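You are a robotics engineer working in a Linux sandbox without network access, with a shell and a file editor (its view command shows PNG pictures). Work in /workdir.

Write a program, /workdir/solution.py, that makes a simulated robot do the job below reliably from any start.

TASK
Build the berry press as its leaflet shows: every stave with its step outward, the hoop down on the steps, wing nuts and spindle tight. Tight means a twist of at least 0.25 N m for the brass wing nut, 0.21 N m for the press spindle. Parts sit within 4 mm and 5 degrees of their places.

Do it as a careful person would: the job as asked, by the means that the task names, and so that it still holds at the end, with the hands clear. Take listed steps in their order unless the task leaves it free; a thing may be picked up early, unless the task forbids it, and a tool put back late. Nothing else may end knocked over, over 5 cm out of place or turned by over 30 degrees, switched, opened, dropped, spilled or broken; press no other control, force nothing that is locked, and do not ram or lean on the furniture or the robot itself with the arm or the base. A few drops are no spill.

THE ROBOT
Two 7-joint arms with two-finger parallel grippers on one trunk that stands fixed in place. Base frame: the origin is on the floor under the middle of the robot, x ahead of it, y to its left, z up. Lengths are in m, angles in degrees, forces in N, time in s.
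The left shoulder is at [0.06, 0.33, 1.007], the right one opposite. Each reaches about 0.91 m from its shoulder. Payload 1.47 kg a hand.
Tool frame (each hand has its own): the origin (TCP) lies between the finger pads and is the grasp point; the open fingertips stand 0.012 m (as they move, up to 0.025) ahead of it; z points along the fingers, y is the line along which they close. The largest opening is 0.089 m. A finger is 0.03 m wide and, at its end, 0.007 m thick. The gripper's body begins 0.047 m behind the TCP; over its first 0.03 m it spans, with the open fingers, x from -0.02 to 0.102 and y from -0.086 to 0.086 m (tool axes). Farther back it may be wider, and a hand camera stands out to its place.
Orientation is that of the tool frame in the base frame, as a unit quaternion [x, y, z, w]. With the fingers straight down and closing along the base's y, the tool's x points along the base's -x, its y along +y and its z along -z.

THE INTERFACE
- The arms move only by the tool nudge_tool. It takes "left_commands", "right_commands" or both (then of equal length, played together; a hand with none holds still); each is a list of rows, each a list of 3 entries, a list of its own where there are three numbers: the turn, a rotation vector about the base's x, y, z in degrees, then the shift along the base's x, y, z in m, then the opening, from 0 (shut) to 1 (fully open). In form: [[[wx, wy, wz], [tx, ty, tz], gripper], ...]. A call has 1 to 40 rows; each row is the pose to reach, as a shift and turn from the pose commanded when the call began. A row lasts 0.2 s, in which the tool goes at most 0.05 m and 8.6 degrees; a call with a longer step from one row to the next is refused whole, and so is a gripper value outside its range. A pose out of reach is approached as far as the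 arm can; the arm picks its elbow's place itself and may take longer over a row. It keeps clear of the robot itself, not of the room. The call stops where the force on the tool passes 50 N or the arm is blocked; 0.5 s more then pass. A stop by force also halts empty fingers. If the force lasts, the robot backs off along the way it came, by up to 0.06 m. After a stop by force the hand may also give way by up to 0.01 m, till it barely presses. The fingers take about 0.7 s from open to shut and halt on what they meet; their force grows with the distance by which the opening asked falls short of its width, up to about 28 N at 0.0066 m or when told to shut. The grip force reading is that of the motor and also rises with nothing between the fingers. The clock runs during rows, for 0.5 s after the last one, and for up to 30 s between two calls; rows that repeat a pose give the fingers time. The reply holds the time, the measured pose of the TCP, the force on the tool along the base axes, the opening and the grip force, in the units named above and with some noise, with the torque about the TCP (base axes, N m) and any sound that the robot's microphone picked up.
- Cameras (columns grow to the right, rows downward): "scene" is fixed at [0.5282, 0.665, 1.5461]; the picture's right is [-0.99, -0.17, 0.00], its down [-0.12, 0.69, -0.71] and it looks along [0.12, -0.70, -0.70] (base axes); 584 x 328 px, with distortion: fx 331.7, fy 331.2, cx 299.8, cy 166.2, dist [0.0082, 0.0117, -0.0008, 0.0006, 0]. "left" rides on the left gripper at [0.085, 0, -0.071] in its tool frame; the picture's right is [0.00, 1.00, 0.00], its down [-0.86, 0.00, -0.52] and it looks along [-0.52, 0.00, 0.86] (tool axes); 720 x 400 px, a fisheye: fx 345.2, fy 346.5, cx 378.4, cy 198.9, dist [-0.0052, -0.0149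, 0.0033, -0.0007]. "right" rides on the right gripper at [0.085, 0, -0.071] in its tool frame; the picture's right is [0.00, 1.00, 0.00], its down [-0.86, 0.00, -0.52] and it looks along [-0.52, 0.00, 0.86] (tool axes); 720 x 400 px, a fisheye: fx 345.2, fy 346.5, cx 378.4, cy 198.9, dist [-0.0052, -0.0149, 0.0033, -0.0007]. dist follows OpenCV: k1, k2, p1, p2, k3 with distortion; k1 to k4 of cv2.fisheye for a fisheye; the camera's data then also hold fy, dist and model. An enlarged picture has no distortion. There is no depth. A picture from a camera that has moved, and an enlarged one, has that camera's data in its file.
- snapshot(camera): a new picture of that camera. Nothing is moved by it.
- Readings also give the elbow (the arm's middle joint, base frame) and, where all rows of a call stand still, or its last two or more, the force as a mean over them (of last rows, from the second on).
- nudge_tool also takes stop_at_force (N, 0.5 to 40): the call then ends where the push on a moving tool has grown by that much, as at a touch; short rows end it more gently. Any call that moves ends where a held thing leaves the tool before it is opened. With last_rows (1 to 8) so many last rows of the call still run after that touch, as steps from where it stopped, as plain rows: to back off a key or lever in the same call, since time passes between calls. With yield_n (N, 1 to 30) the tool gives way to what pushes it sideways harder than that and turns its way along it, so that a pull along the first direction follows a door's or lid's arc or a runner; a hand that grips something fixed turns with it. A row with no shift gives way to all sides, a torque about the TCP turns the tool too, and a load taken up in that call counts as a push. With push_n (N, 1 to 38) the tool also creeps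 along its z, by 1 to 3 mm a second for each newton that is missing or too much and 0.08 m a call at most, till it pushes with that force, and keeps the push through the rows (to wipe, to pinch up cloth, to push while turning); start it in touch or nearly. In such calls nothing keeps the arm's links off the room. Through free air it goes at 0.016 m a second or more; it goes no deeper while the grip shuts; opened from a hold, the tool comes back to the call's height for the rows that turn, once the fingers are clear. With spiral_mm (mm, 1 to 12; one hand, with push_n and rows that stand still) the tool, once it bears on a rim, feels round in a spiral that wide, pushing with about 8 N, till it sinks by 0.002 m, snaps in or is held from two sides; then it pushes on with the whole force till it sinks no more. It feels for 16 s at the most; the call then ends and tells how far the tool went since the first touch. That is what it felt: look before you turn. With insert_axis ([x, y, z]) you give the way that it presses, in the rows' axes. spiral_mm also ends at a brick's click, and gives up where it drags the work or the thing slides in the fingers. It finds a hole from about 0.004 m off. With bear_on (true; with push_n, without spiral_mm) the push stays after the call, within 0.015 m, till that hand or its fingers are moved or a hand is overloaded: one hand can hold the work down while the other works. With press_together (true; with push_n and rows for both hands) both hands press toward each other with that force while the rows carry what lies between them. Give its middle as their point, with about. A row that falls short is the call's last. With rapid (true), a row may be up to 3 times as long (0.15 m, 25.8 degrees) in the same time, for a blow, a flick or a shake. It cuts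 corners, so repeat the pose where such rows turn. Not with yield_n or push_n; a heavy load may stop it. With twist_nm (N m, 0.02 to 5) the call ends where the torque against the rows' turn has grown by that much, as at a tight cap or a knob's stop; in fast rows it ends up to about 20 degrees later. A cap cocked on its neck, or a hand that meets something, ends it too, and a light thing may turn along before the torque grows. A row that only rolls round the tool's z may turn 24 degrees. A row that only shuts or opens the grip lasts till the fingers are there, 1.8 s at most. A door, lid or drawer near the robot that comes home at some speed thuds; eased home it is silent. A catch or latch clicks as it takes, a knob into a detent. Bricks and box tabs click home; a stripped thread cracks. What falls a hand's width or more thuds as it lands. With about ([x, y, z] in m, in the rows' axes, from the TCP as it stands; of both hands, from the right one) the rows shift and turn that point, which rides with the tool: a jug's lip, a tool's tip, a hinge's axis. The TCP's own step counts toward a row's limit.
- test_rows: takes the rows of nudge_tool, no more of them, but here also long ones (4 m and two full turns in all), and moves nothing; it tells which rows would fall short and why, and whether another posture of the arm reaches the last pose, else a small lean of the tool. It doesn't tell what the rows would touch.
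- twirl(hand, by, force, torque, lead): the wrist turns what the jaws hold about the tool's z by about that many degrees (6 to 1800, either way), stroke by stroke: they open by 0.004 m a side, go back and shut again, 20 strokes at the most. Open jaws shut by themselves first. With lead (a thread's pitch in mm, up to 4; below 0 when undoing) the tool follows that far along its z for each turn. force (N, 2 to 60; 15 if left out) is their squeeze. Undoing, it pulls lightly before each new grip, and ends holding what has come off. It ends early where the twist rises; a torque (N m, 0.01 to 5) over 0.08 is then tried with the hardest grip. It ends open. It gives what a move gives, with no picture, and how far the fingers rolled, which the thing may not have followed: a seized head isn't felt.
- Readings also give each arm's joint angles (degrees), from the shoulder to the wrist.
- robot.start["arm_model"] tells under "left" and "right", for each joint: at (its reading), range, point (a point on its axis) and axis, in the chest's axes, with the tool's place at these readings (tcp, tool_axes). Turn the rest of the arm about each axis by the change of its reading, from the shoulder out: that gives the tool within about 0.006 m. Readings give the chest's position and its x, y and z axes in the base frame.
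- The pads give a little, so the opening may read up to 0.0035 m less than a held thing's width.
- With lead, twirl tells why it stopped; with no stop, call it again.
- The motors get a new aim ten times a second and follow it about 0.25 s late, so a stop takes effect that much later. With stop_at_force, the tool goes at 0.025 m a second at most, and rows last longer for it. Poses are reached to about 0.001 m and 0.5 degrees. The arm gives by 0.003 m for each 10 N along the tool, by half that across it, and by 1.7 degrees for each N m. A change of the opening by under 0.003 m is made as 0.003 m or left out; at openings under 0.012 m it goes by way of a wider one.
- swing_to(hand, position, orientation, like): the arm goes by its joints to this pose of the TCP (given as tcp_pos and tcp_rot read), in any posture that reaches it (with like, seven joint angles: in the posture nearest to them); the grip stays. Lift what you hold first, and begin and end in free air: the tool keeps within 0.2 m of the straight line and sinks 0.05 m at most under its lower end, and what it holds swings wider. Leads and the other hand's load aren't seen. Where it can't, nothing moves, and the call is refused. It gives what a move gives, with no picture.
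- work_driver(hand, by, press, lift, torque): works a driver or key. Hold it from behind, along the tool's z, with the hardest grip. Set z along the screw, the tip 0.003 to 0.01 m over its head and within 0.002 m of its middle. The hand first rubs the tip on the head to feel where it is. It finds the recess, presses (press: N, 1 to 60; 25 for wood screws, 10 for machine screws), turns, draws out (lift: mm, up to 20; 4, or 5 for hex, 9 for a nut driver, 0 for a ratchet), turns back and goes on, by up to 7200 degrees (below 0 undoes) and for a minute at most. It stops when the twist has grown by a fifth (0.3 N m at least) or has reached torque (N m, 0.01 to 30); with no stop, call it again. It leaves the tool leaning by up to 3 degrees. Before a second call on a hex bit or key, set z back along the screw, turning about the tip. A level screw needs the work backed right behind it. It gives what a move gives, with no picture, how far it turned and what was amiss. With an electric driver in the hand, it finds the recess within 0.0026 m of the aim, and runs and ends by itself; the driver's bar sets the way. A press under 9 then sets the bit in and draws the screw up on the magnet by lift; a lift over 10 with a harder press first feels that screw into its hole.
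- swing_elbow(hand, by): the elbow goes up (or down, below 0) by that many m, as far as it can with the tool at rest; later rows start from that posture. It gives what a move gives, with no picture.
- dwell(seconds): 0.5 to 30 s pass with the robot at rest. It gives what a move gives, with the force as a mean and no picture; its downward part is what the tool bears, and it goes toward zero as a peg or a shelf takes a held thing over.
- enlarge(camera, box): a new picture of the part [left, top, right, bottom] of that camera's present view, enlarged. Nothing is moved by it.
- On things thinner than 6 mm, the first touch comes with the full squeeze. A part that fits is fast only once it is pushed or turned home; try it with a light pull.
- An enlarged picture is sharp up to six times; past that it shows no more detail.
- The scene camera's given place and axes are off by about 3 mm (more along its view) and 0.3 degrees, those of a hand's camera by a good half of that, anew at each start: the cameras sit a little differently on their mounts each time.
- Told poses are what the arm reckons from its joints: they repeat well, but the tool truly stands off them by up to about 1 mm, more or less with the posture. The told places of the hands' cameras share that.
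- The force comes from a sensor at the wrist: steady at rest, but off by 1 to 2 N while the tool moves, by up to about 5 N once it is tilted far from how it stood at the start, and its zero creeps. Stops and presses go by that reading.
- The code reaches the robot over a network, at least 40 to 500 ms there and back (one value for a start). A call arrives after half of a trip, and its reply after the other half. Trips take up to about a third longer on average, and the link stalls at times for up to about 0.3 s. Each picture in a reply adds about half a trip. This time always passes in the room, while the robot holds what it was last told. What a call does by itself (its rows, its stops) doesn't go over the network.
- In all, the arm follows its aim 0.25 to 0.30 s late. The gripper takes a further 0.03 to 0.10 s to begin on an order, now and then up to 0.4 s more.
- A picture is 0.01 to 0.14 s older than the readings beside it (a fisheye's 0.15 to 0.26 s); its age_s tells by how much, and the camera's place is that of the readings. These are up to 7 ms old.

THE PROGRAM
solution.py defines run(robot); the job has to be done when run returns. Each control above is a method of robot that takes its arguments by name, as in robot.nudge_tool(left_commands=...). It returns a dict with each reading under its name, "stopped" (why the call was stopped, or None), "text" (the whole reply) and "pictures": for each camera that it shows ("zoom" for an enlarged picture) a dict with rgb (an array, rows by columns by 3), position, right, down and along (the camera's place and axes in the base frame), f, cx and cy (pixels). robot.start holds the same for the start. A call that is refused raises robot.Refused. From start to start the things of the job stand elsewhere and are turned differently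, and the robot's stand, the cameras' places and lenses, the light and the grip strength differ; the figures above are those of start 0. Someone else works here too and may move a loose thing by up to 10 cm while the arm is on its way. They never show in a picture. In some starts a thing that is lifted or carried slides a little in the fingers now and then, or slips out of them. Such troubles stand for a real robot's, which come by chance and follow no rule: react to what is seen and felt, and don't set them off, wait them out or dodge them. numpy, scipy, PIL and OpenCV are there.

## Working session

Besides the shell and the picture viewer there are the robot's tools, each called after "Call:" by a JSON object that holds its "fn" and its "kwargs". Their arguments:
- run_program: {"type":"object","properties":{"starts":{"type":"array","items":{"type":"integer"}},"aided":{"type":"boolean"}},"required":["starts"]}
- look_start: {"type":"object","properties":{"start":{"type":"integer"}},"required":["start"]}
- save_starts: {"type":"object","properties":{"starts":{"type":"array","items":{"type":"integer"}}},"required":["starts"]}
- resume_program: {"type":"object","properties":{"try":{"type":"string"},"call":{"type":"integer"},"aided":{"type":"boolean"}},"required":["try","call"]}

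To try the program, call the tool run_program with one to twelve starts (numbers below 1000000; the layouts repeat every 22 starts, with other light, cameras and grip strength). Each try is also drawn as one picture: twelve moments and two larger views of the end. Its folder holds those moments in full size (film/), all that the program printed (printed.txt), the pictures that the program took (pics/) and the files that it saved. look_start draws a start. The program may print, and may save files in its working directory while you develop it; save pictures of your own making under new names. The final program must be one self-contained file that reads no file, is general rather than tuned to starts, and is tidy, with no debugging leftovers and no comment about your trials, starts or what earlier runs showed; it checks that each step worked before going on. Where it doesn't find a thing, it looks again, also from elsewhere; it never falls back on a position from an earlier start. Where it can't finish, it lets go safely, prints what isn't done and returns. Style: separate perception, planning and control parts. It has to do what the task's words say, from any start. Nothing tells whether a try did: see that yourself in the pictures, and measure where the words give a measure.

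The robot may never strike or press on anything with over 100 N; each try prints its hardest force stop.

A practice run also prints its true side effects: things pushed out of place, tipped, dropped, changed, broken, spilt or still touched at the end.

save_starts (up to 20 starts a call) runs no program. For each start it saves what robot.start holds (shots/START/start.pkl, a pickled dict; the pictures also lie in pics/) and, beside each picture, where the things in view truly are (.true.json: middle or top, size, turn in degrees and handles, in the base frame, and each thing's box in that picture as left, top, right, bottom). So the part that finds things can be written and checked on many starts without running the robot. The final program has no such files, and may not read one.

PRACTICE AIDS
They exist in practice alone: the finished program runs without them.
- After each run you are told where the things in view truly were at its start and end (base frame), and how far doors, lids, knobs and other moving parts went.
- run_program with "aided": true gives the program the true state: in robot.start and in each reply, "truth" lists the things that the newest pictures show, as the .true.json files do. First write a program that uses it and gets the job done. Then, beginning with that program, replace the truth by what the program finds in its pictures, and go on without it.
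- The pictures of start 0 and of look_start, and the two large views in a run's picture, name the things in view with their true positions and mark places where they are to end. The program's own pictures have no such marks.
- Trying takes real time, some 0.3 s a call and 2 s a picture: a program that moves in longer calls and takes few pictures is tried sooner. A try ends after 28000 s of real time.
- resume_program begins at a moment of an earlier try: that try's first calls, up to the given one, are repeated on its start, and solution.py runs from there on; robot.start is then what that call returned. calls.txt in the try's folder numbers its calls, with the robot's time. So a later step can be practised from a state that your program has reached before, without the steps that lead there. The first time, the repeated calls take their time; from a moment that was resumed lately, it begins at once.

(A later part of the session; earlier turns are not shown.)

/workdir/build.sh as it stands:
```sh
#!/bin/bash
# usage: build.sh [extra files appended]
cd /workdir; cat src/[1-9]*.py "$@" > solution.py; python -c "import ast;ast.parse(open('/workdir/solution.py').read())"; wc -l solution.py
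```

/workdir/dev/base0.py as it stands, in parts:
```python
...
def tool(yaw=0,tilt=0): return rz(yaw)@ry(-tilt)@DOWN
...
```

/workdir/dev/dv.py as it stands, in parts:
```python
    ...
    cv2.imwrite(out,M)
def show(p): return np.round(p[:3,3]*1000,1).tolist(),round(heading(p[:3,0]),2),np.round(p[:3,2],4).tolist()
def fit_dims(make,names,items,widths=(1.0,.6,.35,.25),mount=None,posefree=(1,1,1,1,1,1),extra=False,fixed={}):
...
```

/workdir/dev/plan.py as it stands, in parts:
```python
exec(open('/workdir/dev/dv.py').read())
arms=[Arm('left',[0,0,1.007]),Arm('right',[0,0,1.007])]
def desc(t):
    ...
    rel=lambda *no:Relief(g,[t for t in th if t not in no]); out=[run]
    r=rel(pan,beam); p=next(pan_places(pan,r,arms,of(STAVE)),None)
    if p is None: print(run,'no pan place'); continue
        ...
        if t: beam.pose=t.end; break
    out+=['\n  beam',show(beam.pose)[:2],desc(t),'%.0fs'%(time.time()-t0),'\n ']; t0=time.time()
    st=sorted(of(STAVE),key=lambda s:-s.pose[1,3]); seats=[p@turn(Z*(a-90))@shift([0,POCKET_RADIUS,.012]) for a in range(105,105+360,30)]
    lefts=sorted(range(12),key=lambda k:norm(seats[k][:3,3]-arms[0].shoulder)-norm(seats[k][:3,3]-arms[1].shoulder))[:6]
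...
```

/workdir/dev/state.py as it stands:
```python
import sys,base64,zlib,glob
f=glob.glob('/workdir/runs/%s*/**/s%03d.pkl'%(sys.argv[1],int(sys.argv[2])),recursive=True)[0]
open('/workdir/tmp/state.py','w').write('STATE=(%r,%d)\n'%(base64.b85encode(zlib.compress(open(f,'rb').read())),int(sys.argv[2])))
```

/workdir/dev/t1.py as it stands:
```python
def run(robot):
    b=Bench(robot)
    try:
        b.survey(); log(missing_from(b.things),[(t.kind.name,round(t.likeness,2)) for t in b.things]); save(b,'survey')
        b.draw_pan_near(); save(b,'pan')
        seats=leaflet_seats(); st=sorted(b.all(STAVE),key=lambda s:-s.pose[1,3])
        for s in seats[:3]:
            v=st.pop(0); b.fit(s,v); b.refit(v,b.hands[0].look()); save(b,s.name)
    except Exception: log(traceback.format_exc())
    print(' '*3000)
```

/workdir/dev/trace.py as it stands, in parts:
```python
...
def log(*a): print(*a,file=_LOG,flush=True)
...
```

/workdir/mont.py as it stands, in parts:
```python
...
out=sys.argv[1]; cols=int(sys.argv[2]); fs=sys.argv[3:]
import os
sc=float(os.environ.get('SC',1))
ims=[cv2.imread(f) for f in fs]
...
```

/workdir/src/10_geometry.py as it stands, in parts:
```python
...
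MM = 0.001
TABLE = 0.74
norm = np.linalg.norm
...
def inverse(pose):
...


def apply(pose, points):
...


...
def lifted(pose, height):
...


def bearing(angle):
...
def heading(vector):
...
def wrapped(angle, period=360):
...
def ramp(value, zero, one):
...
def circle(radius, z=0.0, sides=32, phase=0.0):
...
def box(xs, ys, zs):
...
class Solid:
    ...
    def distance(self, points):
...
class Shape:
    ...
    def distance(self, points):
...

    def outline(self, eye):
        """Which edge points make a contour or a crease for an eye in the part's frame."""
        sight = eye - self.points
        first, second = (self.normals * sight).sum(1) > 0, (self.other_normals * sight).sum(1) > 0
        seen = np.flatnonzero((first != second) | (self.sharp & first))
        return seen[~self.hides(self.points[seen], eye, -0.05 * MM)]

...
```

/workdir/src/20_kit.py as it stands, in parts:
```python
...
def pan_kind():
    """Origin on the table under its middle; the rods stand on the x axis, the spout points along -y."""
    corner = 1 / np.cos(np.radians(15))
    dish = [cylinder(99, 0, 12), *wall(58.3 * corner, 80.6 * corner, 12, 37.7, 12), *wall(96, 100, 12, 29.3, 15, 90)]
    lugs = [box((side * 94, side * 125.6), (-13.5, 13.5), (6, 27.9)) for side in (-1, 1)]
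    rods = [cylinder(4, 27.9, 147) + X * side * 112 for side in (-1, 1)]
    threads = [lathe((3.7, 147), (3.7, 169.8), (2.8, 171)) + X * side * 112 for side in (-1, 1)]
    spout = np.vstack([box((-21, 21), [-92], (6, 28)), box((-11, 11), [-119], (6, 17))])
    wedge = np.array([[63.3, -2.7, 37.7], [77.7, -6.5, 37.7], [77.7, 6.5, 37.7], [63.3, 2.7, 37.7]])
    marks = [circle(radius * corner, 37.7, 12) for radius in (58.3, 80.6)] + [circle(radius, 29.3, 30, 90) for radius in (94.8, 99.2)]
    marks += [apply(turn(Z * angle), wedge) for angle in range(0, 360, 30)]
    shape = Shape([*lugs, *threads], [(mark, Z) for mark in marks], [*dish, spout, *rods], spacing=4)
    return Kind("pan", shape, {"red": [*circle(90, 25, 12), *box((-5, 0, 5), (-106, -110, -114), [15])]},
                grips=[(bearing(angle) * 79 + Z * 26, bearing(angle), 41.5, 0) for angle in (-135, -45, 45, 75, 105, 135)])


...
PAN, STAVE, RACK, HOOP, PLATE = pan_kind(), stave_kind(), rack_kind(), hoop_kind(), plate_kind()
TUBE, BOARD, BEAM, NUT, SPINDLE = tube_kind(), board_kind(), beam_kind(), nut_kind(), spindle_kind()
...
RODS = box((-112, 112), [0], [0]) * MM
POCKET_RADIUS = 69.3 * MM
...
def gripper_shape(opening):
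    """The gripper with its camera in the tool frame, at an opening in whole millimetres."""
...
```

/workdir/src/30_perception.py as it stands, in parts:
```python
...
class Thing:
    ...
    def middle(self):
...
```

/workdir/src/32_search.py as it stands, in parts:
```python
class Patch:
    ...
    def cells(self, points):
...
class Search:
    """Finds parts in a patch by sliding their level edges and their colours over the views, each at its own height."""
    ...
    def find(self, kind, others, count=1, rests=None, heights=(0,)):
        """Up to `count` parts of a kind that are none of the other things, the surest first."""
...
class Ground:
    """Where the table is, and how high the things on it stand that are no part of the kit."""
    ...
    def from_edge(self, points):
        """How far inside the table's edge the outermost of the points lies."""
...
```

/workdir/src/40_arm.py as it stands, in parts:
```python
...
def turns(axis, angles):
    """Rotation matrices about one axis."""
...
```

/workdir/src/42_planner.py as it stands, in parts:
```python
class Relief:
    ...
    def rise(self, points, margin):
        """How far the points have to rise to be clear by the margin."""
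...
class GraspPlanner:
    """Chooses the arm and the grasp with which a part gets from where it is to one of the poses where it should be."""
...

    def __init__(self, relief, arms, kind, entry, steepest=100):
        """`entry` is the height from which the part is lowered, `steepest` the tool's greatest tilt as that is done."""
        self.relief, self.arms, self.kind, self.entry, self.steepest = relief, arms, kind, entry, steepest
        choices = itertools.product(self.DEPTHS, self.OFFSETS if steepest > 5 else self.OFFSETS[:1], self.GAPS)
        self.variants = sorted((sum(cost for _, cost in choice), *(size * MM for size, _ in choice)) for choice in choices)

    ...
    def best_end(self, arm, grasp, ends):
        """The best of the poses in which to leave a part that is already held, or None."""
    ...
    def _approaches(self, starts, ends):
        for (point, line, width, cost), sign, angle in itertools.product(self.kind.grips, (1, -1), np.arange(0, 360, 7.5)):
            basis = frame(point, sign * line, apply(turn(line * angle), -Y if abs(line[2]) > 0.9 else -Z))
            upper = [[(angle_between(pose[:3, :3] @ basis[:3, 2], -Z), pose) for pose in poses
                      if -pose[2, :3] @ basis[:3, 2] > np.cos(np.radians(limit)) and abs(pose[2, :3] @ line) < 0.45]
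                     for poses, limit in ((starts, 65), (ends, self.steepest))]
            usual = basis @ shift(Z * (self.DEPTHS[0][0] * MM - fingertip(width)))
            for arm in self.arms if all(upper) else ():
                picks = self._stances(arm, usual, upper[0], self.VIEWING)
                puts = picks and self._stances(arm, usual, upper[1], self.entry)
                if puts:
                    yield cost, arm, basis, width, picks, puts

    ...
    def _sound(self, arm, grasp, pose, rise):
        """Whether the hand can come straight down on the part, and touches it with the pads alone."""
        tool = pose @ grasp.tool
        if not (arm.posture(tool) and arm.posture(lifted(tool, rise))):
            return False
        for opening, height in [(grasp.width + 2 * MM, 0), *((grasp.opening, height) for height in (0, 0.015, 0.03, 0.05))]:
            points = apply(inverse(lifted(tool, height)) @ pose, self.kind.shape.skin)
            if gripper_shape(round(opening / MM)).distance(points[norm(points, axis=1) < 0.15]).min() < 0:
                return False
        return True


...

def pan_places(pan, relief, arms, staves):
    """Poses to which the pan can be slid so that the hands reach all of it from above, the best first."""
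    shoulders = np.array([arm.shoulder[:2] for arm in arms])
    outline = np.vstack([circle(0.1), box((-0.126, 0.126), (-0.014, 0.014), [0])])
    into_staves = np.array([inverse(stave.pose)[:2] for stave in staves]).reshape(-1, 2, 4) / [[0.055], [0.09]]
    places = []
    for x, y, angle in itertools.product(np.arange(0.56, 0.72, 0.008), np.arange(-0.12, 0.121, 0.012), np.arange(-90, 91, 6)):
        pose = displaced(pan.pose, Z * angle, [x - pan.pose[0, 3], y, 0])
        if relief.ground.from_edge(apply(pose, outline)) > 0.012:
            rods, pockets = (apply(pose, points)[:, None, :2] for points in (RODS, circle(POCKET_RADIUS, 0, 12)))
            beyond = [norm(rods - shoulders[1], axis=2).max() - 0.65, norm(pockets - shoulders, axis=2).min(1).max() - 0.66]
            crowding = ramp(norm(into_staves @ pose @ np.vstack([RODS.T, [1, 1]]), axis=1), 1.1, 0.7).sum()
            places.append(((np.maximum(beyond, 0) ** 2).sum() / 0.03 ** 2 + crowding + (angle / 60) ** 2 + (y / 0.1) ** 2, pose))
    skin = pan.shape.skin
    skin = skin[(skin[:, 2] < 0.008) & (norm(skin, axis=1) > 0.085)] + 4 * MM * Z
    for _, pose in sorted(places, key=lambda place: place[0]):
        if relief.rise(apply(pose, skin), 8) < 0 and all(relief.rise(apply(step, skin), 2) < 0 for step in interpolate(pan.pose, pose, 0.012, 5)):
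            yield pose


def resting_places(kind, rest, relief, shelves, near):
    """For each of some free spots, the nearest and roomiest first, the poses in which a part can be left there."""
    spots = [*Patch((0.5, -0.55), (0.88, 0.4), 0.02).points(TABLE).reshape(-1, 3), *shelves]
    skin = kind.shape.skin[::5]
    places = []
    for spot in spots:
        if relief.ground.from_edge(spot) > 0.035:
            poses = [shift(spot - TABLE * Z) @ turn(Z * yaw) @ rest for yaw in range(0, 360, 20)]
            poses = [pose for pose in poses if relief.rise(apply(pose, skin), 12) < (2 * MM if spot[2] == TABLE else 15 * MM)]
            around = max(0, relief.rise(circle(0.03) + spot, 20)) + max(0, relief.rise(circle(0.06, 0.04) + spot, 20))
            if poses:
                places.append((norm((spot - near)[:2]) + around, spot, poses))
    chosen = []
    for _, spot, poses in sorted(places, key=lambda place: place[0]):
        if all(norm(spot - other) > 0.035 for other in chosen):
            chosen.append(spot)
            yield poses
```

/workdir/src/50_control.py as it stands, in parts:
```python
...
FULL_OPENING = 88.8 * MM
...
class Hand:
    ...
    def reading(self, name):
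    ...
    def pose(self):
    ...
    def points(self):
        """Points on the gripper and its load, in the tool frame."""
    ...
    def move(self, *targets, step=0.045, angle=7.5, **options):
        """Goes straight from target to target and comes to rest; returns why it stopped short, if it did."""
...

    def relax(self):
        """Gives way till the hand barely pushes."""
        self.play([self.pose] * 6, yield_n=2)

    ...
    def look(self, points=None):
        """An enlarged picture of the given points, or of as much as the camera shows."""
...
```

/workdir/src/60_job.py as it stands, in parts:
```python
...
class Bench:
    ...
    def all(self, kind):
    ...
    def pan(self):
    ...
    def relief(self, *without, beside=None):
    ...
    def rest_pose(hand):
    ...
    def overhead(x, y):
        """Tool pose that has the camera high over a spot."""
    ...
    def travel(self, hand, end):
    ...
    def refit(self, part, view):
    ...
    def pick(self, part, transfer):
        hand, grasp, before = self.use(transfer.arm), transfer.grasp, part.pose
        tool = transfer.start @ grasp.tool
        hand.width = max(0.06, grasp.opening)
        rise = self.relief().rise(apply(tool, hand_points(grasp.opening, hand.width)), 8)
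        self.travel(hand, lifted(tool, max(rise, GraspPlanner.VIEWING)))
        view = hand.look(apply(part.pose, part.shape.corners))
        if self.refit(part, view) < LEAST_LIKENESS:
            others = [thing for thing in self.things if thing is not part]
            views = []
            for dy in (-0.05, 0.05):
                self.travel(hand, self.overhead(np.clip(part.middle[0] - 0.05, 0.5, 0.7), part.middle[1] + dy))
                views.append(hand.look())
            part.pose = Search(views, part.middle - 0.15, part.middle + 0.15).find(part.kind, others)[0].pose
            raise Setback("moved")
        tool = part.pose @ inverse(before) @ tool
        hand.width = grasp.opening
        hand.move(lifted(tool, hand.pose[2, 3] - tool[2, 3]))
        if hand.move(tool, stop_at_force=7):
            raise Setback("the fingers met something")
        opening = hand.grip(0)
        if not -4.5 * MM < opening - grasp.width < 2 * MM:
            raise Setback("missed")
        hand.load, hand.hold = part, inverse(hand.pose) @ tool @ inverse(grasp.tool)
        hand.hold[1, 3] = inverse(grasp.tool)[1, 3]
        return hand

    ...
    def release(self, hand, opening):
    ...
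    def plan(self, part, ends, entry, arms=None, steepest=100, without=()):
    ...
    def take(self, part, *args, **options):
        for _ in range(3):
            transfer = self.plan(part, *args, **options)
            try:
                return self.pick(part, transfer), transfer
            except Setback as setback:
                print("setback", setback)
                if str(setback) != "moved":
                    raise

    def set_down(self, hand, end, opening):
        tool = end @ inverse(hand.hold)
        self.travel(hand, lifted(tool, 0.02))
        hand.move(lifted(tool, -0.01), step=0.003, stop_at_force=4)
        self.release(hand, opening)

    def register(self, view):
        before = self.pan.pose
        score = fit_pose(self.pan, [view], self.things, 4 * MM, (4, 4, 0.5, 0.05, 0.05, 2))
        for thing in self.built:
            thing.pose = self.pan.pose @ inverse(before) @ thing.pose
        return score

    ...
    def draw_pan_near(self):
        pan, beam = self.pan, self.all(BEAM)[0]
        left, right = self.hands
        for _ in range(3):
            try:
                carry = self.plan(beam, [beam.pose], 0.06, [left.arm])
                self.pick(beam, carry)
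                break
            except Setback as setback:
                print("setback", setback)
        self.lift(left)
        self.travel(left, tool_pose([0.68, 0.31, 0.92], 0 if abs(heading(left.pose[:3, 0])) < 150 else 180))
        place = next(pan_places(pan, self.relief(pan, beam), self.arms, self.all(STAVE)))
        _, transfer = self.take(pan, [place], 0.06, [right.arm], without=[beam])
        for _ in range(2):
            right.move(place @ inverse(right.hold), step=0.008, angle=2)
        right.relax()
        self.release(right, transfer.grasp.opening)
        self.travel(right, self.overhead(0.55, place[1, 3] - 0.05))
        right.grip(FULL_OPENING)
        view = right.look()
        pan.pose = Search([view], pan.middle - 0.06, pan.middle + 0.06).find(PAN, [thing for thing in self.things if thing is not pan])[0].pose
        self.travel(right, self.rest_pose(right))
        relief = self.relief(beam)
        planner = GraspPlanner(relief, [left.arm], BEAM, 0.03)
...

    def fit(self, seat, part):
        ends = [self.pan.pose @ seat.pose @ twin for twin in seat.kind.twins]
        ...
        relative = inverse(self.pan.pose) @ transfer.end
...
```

View /workdir/runs/012_start23/film.png

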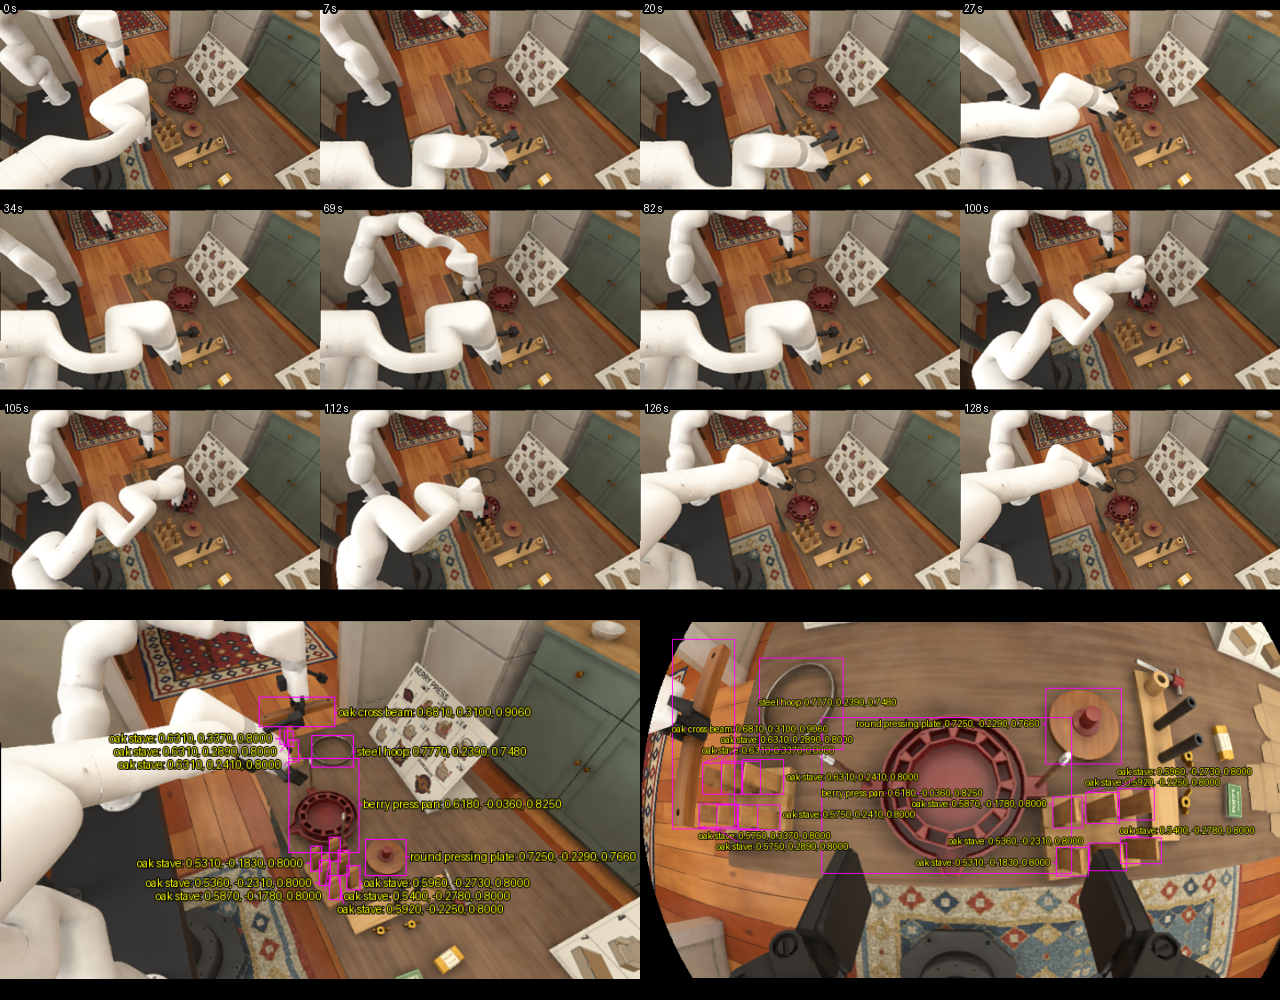

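```bash
cd /workdir
python - <<'E'
s=open('src/20_kit.py').read()
s=s.replace("grips=[(bearing(angle) * 79 + Z * 26, bearing(angle), 41.5, 0) for angle in (-135, -45, 45, 75, 105, 135)])","grips=[(bearing(angle) * 69.4 + Z * 30, bearing(angle), 22.5, 0) for angle in range(15, 360, 30)])")
open('src/20_kit.py','w').write(s)
s=open('src/42_planner.py').read()
old=s[s.index("def pan_places"):s.index("def resting_places")]
new='''class DragPlanner:
    """Plans how the pan, too heavy to lift, is slid to where the hands reach all of it from above.

    Drawn by a point off its middle, it swings in behind that point like a trailer.
    """

    FOOT_RADIUS = 0.1
    OUTLINE = np.vstack([circle(0.1), box((-0.126, 0.126), (-0.014, 0.014), [0])])

    def __init__(self, relief, arms, pan, staves):
        self.relief, self.arms, self.pan, self.staves = relief, arms, pan, staves

    def slid(self, pinch, pulls):
        """The poses of the pan after each of the straight pulls on a point of it."""
        lever = self.pan.pose[:3, :3] @ (pinch * [1, 1, 0])
        skew = np.radians(wrapped(heading(lever) - heading(pulls.T)))
        decay = np.exp(-norm(pulls, axis=1) * norm(lever) / (lever @ lever + self.FOOT_RADIUS ** 2))
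        swings = turns(Z, np.degrees(2 * np.arctan(np.tan(skew / 2) * decay) - skew))
        poses = np.tile(self.pan.pose, (len(pulls), 1, 1))
        poses[:, :3, :3] = swings @ self.pan.pose[:3, :3]
        poses[:, :3, 3] += lever + pulls - swings @ lever
        return poses

    def awkwardness(self, poses):
        """For each pose of the pan, how far it is from easy reach and how much its rods crowd the staves in the racks."""
        def placed(points):
            return points @ poses[:, :3, :3].transpose(0, 2, 1) + poses[:, None, :3, 3]

        def reach(points, arm):
            return norm((points - arm.shoulder)[..., :2], axis=2)

        rods, pockets = placed(RODS), placed(circle(POCKET_RADIUS, 0, 12))
        beyond = [reach(rods, self.arms[1]).max(1) - 0.65, np.minimum(*(reach(pockets, arm) for arm in self.arms)).max(1) - 0.66]
        gaps = [norm(apply(inverse(stave.pose), rods)[..., :2] / [0.055, 0.09], axis=2) for stave in self.staves]
        inland = self.relief.ground.inland[Ground.PATCH.cells(placed(self.OUTLINE))].min(1)
        return (np.maximum(beyond, 0) ** 2).sum(0) / 0.03 ** 2 + sum(ramp(gap, 1.1, 0.7).sum(1) for gap in gaps) + 200 * ramp(inland, 0.012, 0)

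    def best(self, arm):
        """A grasp and the poses through which it takes the pan; None where no pull is worth it."""
        pulls = box(np.arange(-0.26, 0.1, 0.008), np.arange(-0.16, 0.161, 0.01), [0])
        skin = PAN.shape.skin[(PAN.shape.skin[:, 2] < 0.008) & (norm(PAN.shape.skin, axis=1) > 0.085)] + 4 * MM * Z
        limit, best = self.awkwardness(self.pan.pose[None])[0] - 0.5, None
        options = [(self.awkwardness(self.slid(grip[0], pulls)) + 2 * norm(pulls, axis=1), grip) for grip in PAN.grips]
        for costs, grip in sorted(options, key=lambda option: option[0].min()):
            for k in np.argsort(costs)[:(costs < limit).sum()]:
                way = self.slid(grip[0], np.linspace(0, pulls[k], int(norm(pulls[k]) / 0.008) + 2))
                if self.relief.rise(apply(way[-1], skin), 8) < 0 and all(self.relief.rise(apply(pose, skin), 2) < 0 for pose in way[:2:-1]):
                    transfer = GraspPlanner(self.relief, [arm], PAN, GraspPlanner.VIEWING, grips=[grip]).best(way[0], [way[-1]])
                    if transfer and costs[k] + 0.2 * transfer.cost < limit:
                        limit, best = costs[k] + 0.2 * transfer.cost, (transfer, way)
                    break
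        return best


'''
s=s.replace(old,new)
s=s.replace("entry, steepest=100):","entry, steepest=100, grips=None):")
s=s.replace("        choices = itertools.product(self.DEPTHS","        self.grips = grips or kind.grips\n        choices = itertools.product(self.DEPTHS")
s=s.replace("itertools.product(self.kind.grips, (1, -1)","itertools.product(self.grips, (1, -1)")
s=s.replace("""            if gripper_shape(round(opening / MM)).distance(points[norm(points, axis=1) < 0.15]).min() < 0:
""","""            if gripper_shape(round(opening / MM)).contains(points):
""")
open('src/42_planner.py','w').write(s)
s=open('src/10_geometry.py').read()
s=s.replace('''    def outline(self, eye):''','''    def contains(self, points):
        """Whether any of the points lies inside."""
        near = (points ** 2).sum(1) - 2 * self.centres @ points.T < (self.radii ** 2 - (self.centres ** 2).sum(1))[:, None]
        return any((solid.distance(points[within]) < 0).any() for solid, within in zip(self.solids, near))

    def outline(self, eye):''')
open('src/10_geometry.py','w').write(s)
s=open('dev/plan.py').read()
a=s.index("    r=rel(pan,beam)"); b=s.index("    out+=['\\n  beam'")
s=s[:a]+'''    carry=GraspPlanner(rel(beam),arms[:1],BEAM,.05).best(beam.pose,[beam.pose]); r=rel(pan,beam); out+=[show(pan.pose)[:2]]
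    for i in range(3):
        dp=DragPlanner(r,arms,pan,of(STAVE)); d=dp.best(arms[1])
        if d is None: break
        t,way=d; pan.pose=p=way[-1]; out+=['->',round(heading(t.grasp.tool[:3,3])),show(p)[:2],desc(t),'awk %.1f'%dp.awkwardness(p[None])[0],'%.0fs'%(time.time()-t0)]
    r=rel(beam); t0=time.time(); t=None
    for i,ends in enumerate(resting_places(BEAM,BEAM.rests[0],r,[],arms[0].shoulder+.4*X)):
        e=GraspPlanner(r,arms[:1],BEAM,.03).best_end(arms[0],carry.grasp,ends)
        if e is not None: beam.pose=e; t=carry; break
    if os.environ.get('PANONLY'): print(*out,show(beam.pose)[:2],desc(t),'%.0fs'%(time.time()-t0)); continue
'''+s[b:]
s="import os\n"+s
open('dev/plan.py','w').write(s)
s=open('dev/dv.py').read()
s=s.replace("def show(p): return np.round(p[:3,3]*1000,1).tolist(),round(heading(p[:3,0]),2)","def show(p): return np.round(p[:3,3]*1000,1).tolist(),round(float(heading(p[:3,0])),1)")
open('dev/dv.py','w').write(s)
E
export OMP_NUM_THREADS=1 PANONLY=1; (timeout 500 python dev/plan.py 0 > tmp/o0.txt 2>&1 &  timeout 500 python dev/plan.py 1 > tmp/o1.txt 2>&1; wait); cat tmp/o0.txt tmp/o1.txt
```

```text
009_start22 ([766.3, -16.2, 740.9], -92.7) -> -131 ([608.0, -46.7, 740.9], -54.8) R6.7(38,38) awk 0.7 3s ([560.0, 130.0, 740.0], -160.0) L0.6(0,0) 2s
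009_start24 ([746.3, 64.6, 741.7], -89.0) -> -131 ([616.3, 38.2, 741.7], -57.2) R6.2(37,37) awk 2.4 3s ([700.0, 190.0, 740.0], 180.0) L0.6(0,0) 2s
009_start26 ([718.6, 92.7, 739.7], -90.3) -> -160 ([629.8, 64.7, 739.7], -55.6) R4.5(30,30) awk 4.7 2s ([680.0, 210.0, 740.0], 160.0) L1.1(0,0) 2s
009_start28 ([741.1, 100.2, 740.6], -90.0) -> -131 ([604.6, 59.1, 740.6], -53.4) R6.4(38,38) awk 1.4 2s ([580.0, 230.0, 740.0], -160.0) L1.1(0,0) 2s
009_start32 ([699.3, -3.5, 739.2], -85.6) -> -163 ([606.0, -69.9, 739.2], -42.4) R2.0(7,7) awk 1.6 1s ([560.0, 350.0, 740.0], 180.0) L0.6(0,0) 2s
010_start33 ([761.2, 101.1, 739.6], -91.0) -> -131 ([601.9, 62.4, 739.6], -52.1) R6.3(38,38) awk 1.3 2s ([640.0, 210.0, 740.0], 160.0) L0.6(0,0) 2s
009_start23 ([777.1, -16.3, 740.4], -91.2) -> -131 ([601.8, -45.6, 740.4], -52.8) R6.8(38,38) awk 0.5 3s ([540.0, 150.0, 740.0], 180.0) L0.6(0,0) 2s
009_start25 ([773.3, 52.1, 741.2], -94.4) -> -131 ([639.8, 19.3, 741.2], -58.0) R6.2(38,38) awk 5.4 3s ([620.0, 190.0, 740.0], 160.0) L0.6(0,0) 2s
009_start27 ([718.2, 97.0, 739.5], -93.6) -> -160 ([625.2, 59.9, 739.5], -55.6) R4.6(30,30) awk 3.8 4s ([600.0, 230.0, 740.0], 180.0) L0.6(0,0) 2s
009_start30 ([747.6, 98.0, 740.3], -96.9) -> -131 ([616.5, 57.3, 740.3], -57.7) R6.4(38,38) awk 2.9 3s ([680.0, 210.0, 740.0], 180.0) L0.6(0,0) 2s
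010_start29 ([748.7, 106.7, 740.5], -81.0) -> -131 ([621.3, 78.0, 740.5], -52.9) R6.2(37,37) awk 4.0 3s ([660.0, 230.0, 740.0], 180.0) L0.7(0,0) 2s
011_start31 ([714.3, 21.4, 740.3], -89.4) -> -133 ([617.8, -46.7, 740.3], -50.5) R2.9(7,7) awk 1.3 3s ([600.0, 110.0, 740.0], 160.0) L1.0(0,0) 2s
```

```bash
cd /workdir; python - <<'E'
s=open('src/42_planner.py').read()
s=s.replace("""            poses = [pose for pose in poses if relief.rise(apply(pose, skin), 12) < (2 * MM if spot[2] == TABLE else 15 * MM)]
""","""            poses = [pose for pose in poses if relief.ground.from_edge(apply(pose, kind.shape.corners)) > 0
                     and relief.rise(apply(pose, skin), 12) < (2 * MM if spot[2] == TABLE else 15 * MM)]
""")
open('src/42_planner.py','w').write(s)
s=open('src/50_control.py').read()
s=s.replace('''    def relax(self):''','''    def drag(self, poses):
        """Takes a heavy load along the table in stages, after each of which the hand stops lifting or pressing it."""
        borne, sag = self.reading("ft_force")[2], 0.0
        for stage in filter(len, np.split(np.array(poses), [1, 2, 3, 5, 9, 15, 23])):
            sag += 0.6 * MM * (self.reading("ft_force")[2] - borne)
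            if self.move(*(lifted(pose, sag) for pose in stage), step=0.005):
                break
            sag = 0.0
        self.relax()

    def relax(self):''')
open('src/50_control.py','w').write(s)
s=open('src/60_job.py').read()
a=s.index("        place = next(pan_places"); b=s.index("    def fit(self, seat")
s=s[:a]+'''        for _ in range(3):
            pull = DragPlanner(self.relief(pan, beam), self.arms, pan, self.all(STAVE)).best(right.arm)
            if pull is None:
                break
            transfer, way = pull
            self.pick(pan, transfer)
            right.drag([pose @ inverse(right.hold) for pose in way[1:]])
            self.release(right, transfer.grasp.opening)
            right.width = FULL_OPENING
            self.travel(right, self.overhead(0.55, pan.middle[1] - 0.05))
            view = right.look()
            print(way[-1])
            pan.pose = Search([view], pan.middle - 0.25, pan.middle + 0.25).find(PAN, [thing for thing in self.things if thing is not pan])[0].pose
            self.refit(pan, view)
        self.travel(right, self.rest_pose(right))
        relief = self.relief(beam)
        places = resting_places(BEAM, BEAM.rests[0], relief, [], left.arm.shoulder + 0.4 * X)
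        end = GraspPlanner(relief, [left.arm], BEAM, 0.03).best_end(left.arm, carry.grasp, sum(itertools.islice(places, 12), []))
        self.set_down(left, end, carry.grasp.opening)

'''+s[b:]
s=s.replace("part.middle - 0.15, part.middle + 0.15).find(part.kind, others)[0]","part.middle - 0.25, part.middle + 0.25).find(part.kind, others, rests=part.kind.rests[:1])[0]")
open('src/60_job.py','w').write(s)
E
./build.sh dev/trace.py dev/t1.py
```

```text
1498 solution.py
```

Call:
{"fn": "run_program", "kwargs": {"starts": [23,24], "aided": true}}

```text
start 23: the program ran to its end; ended at 233 s after 90 calls; force stops 0; side effects: none; picture: runs/013_start23/film.png
truly, at the start (base frame, m): berry press pan middle [0.768, -0.016, 0.825], turned -91.0 degrees; oak stave middle [0.575, 0.337, 0.8], turned 0.0 degrees; oak stave middle [0.575, 0.289, 0.8], turned 0.0 degrees; oak stave middle [0.575, 0.241, 0.8], turned 0.0 degrees; oak stave middle [0.631, 0.337, 0.8], turned 0.0 degrees; oak stave middle [0.631, 0.289, 0.8], turned 0.0 degrees; oak stave middle [0.631, 0.241, 0.8], turned 0.0 degrees; oak stave middle [0.543, -0.179, 0.8], turned -179.0 degrees; oak stave middle [0.544, -0.227, 0.8], turned -179.0 degrees; oak stave middle [0.544, -0.275, 0.8], turned -179.0 degrees; oak stave middle [0.599, -0.178, 0.8], turned -179.0 degrees; oak stave middle [0.6, -0.226, 0.8], turned -179.0 degrees; oak stave middle [0.6, -0.274, 0.8], turned -179.0 degrees; steel hoop middle [0.777, 0.239, 0.748], turned -109.0 degrees; round pressing plate middle [0.725, -0.229, 0.766], turned 177.0 degrees; oak cross beam middle [0.591, 0.036, 0.754], turned -81.0 degrees
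truly, at the end (base frame, m): berry press pan middle [0.595, -0.046, 0.825], turned -59.0 degrees; oak stave middle [0.62, 0.026, 0.809], turned -14.0 degrees; oak stave middle [0.584, 0.025, 0.809], turned 16.0 degrees; oak stave middle [0.575, 0.241, 0.8], turned 0.0 degrees; oak stave middle [0.651, 0.009, 0.809], turned -44.0 degrees; oak stave middle [0.631, 0.289, 0.8], turned 0.0 degrees; oak stave middle [0.631, 0.241, 0.8], turned 0.0 degrees; oak stave middle [0.543, -0.179, 0.8], turned -179.0 degrees; oak stave middle [0.544, -0.227, 0.8], turned -179.0 degrees; oak stave middle [0.544, -0.275, 0.8], turned -179.0 degrees; oak stave middle [0.599, -0.178, 0.8], turned -179.0 degrees; oak stave middle [0.6, -0.226, 0.8], turned -179.0 degrees; oak stave middle [0.6, -0.274, 0.8], turned -179.0 degrees; steel hoop middle [0.777, 0.239, 0.748], turned -109.0 degrees; round pressing plate middle [0.725, -0.229, 0.766], turned 177.0 degrees; oak cross beam middle [0.661, 0.13, 0.754], turned -20.0 degrees

start 24: the program ran to its end; ended at 281 s after 114 calls; force stops 0; side effects: none; picture: runs/013_start24/film.png
truly, at the start (base frame, m): berry press pan middle [0.736, 0.065, 0.825], turned -89.0 degrees; oak stave middle [0.591, 0.374, 0.8], turned -11.0 degrees; oak stave middle [0.581, 0.327, 0.8], turned -11.0 degrees; oak stave middle [0.572, 0.28, 0.8], turned -11.0 degrees; oak stave middle [0.646, 0.363, 0.8], turned -11.0 degrees; oak stave middle [0.636, 0.316, 0.8], turned -11.0 degrees; oak stave middle [0.627, 0.269, 0.8], turned -11.0 degrees; oak stave middle [0.562, -0.137, 0.8], turned -180.0 degrees; oak stave middle [0.562, -0.185, 0.8], turned -180.0 degrees; oak stave middle [0.562, -0.233, 0.8],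 turned -180.0 degrees; oak stave middle [0.618, -0.137, 0.8], turned -180.0 degrees; oak stave middle [0.618, -0.185, 0.8], turned -180.0 degrees; oak stave middle [0.618, -0.233, 0.8], turned -180.0 degrees; steel hoop middle [0.784, 0.323, 0.748], turned 77.0 degrees; round pressing plate middle [0.768, -0.144, 0.766], turned -93.0 degrees; oak cross beam middle [0.557, 0.086, 0.754], turned -76.0 degrees
truly, at the end (base frame, m): berry press pan middle [0.592, 0.016, 0.825], turned -57.0 degrees; oak stave middle [0.647, 0.072, 0.809], turned -42.0 degrees; oak stave middle [0.579, 0.087, 0.809], turned 18.0 degrees; oak stave middle [0.572, 0.28, 0.8], turned -11.0 degrees; oak stave middle [0.615, 0.089, 0.809], turned -12.0 degrees; oak stave middle [0.636, 0.316, 0.8], turned -11.0 degrees; oak stave middle [0.627, 0.269, 0.8], turned -11.0 degrees; oak stave middle [0.562, -0.137, 0.8], turned -180.0 degrees; oak stave middle [0.562, -0.185, 0.8], turned -180.0 degrees; oak stave middle [0.562, -0.233, 0.8], turned -180.0 degrees; oak stave middle [0.618, -0.137, 0.8], turned -180.0 degrees; oak stave middle [0.618, -0.185, 0.8], turned -180.0 degrees; oak stave middle [0.618, -0.233, 0.8], turned -180.0 degrees; steel hoop middle [0.784, 0.323, 0.748], turned 77.0 degrees; round pressing plate middle [0.768, -0.144, 0.766], turned -93.0 degrees; oak cross beam middle [0.68, 0.191, 0.754], turned 0.0 degrees
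```

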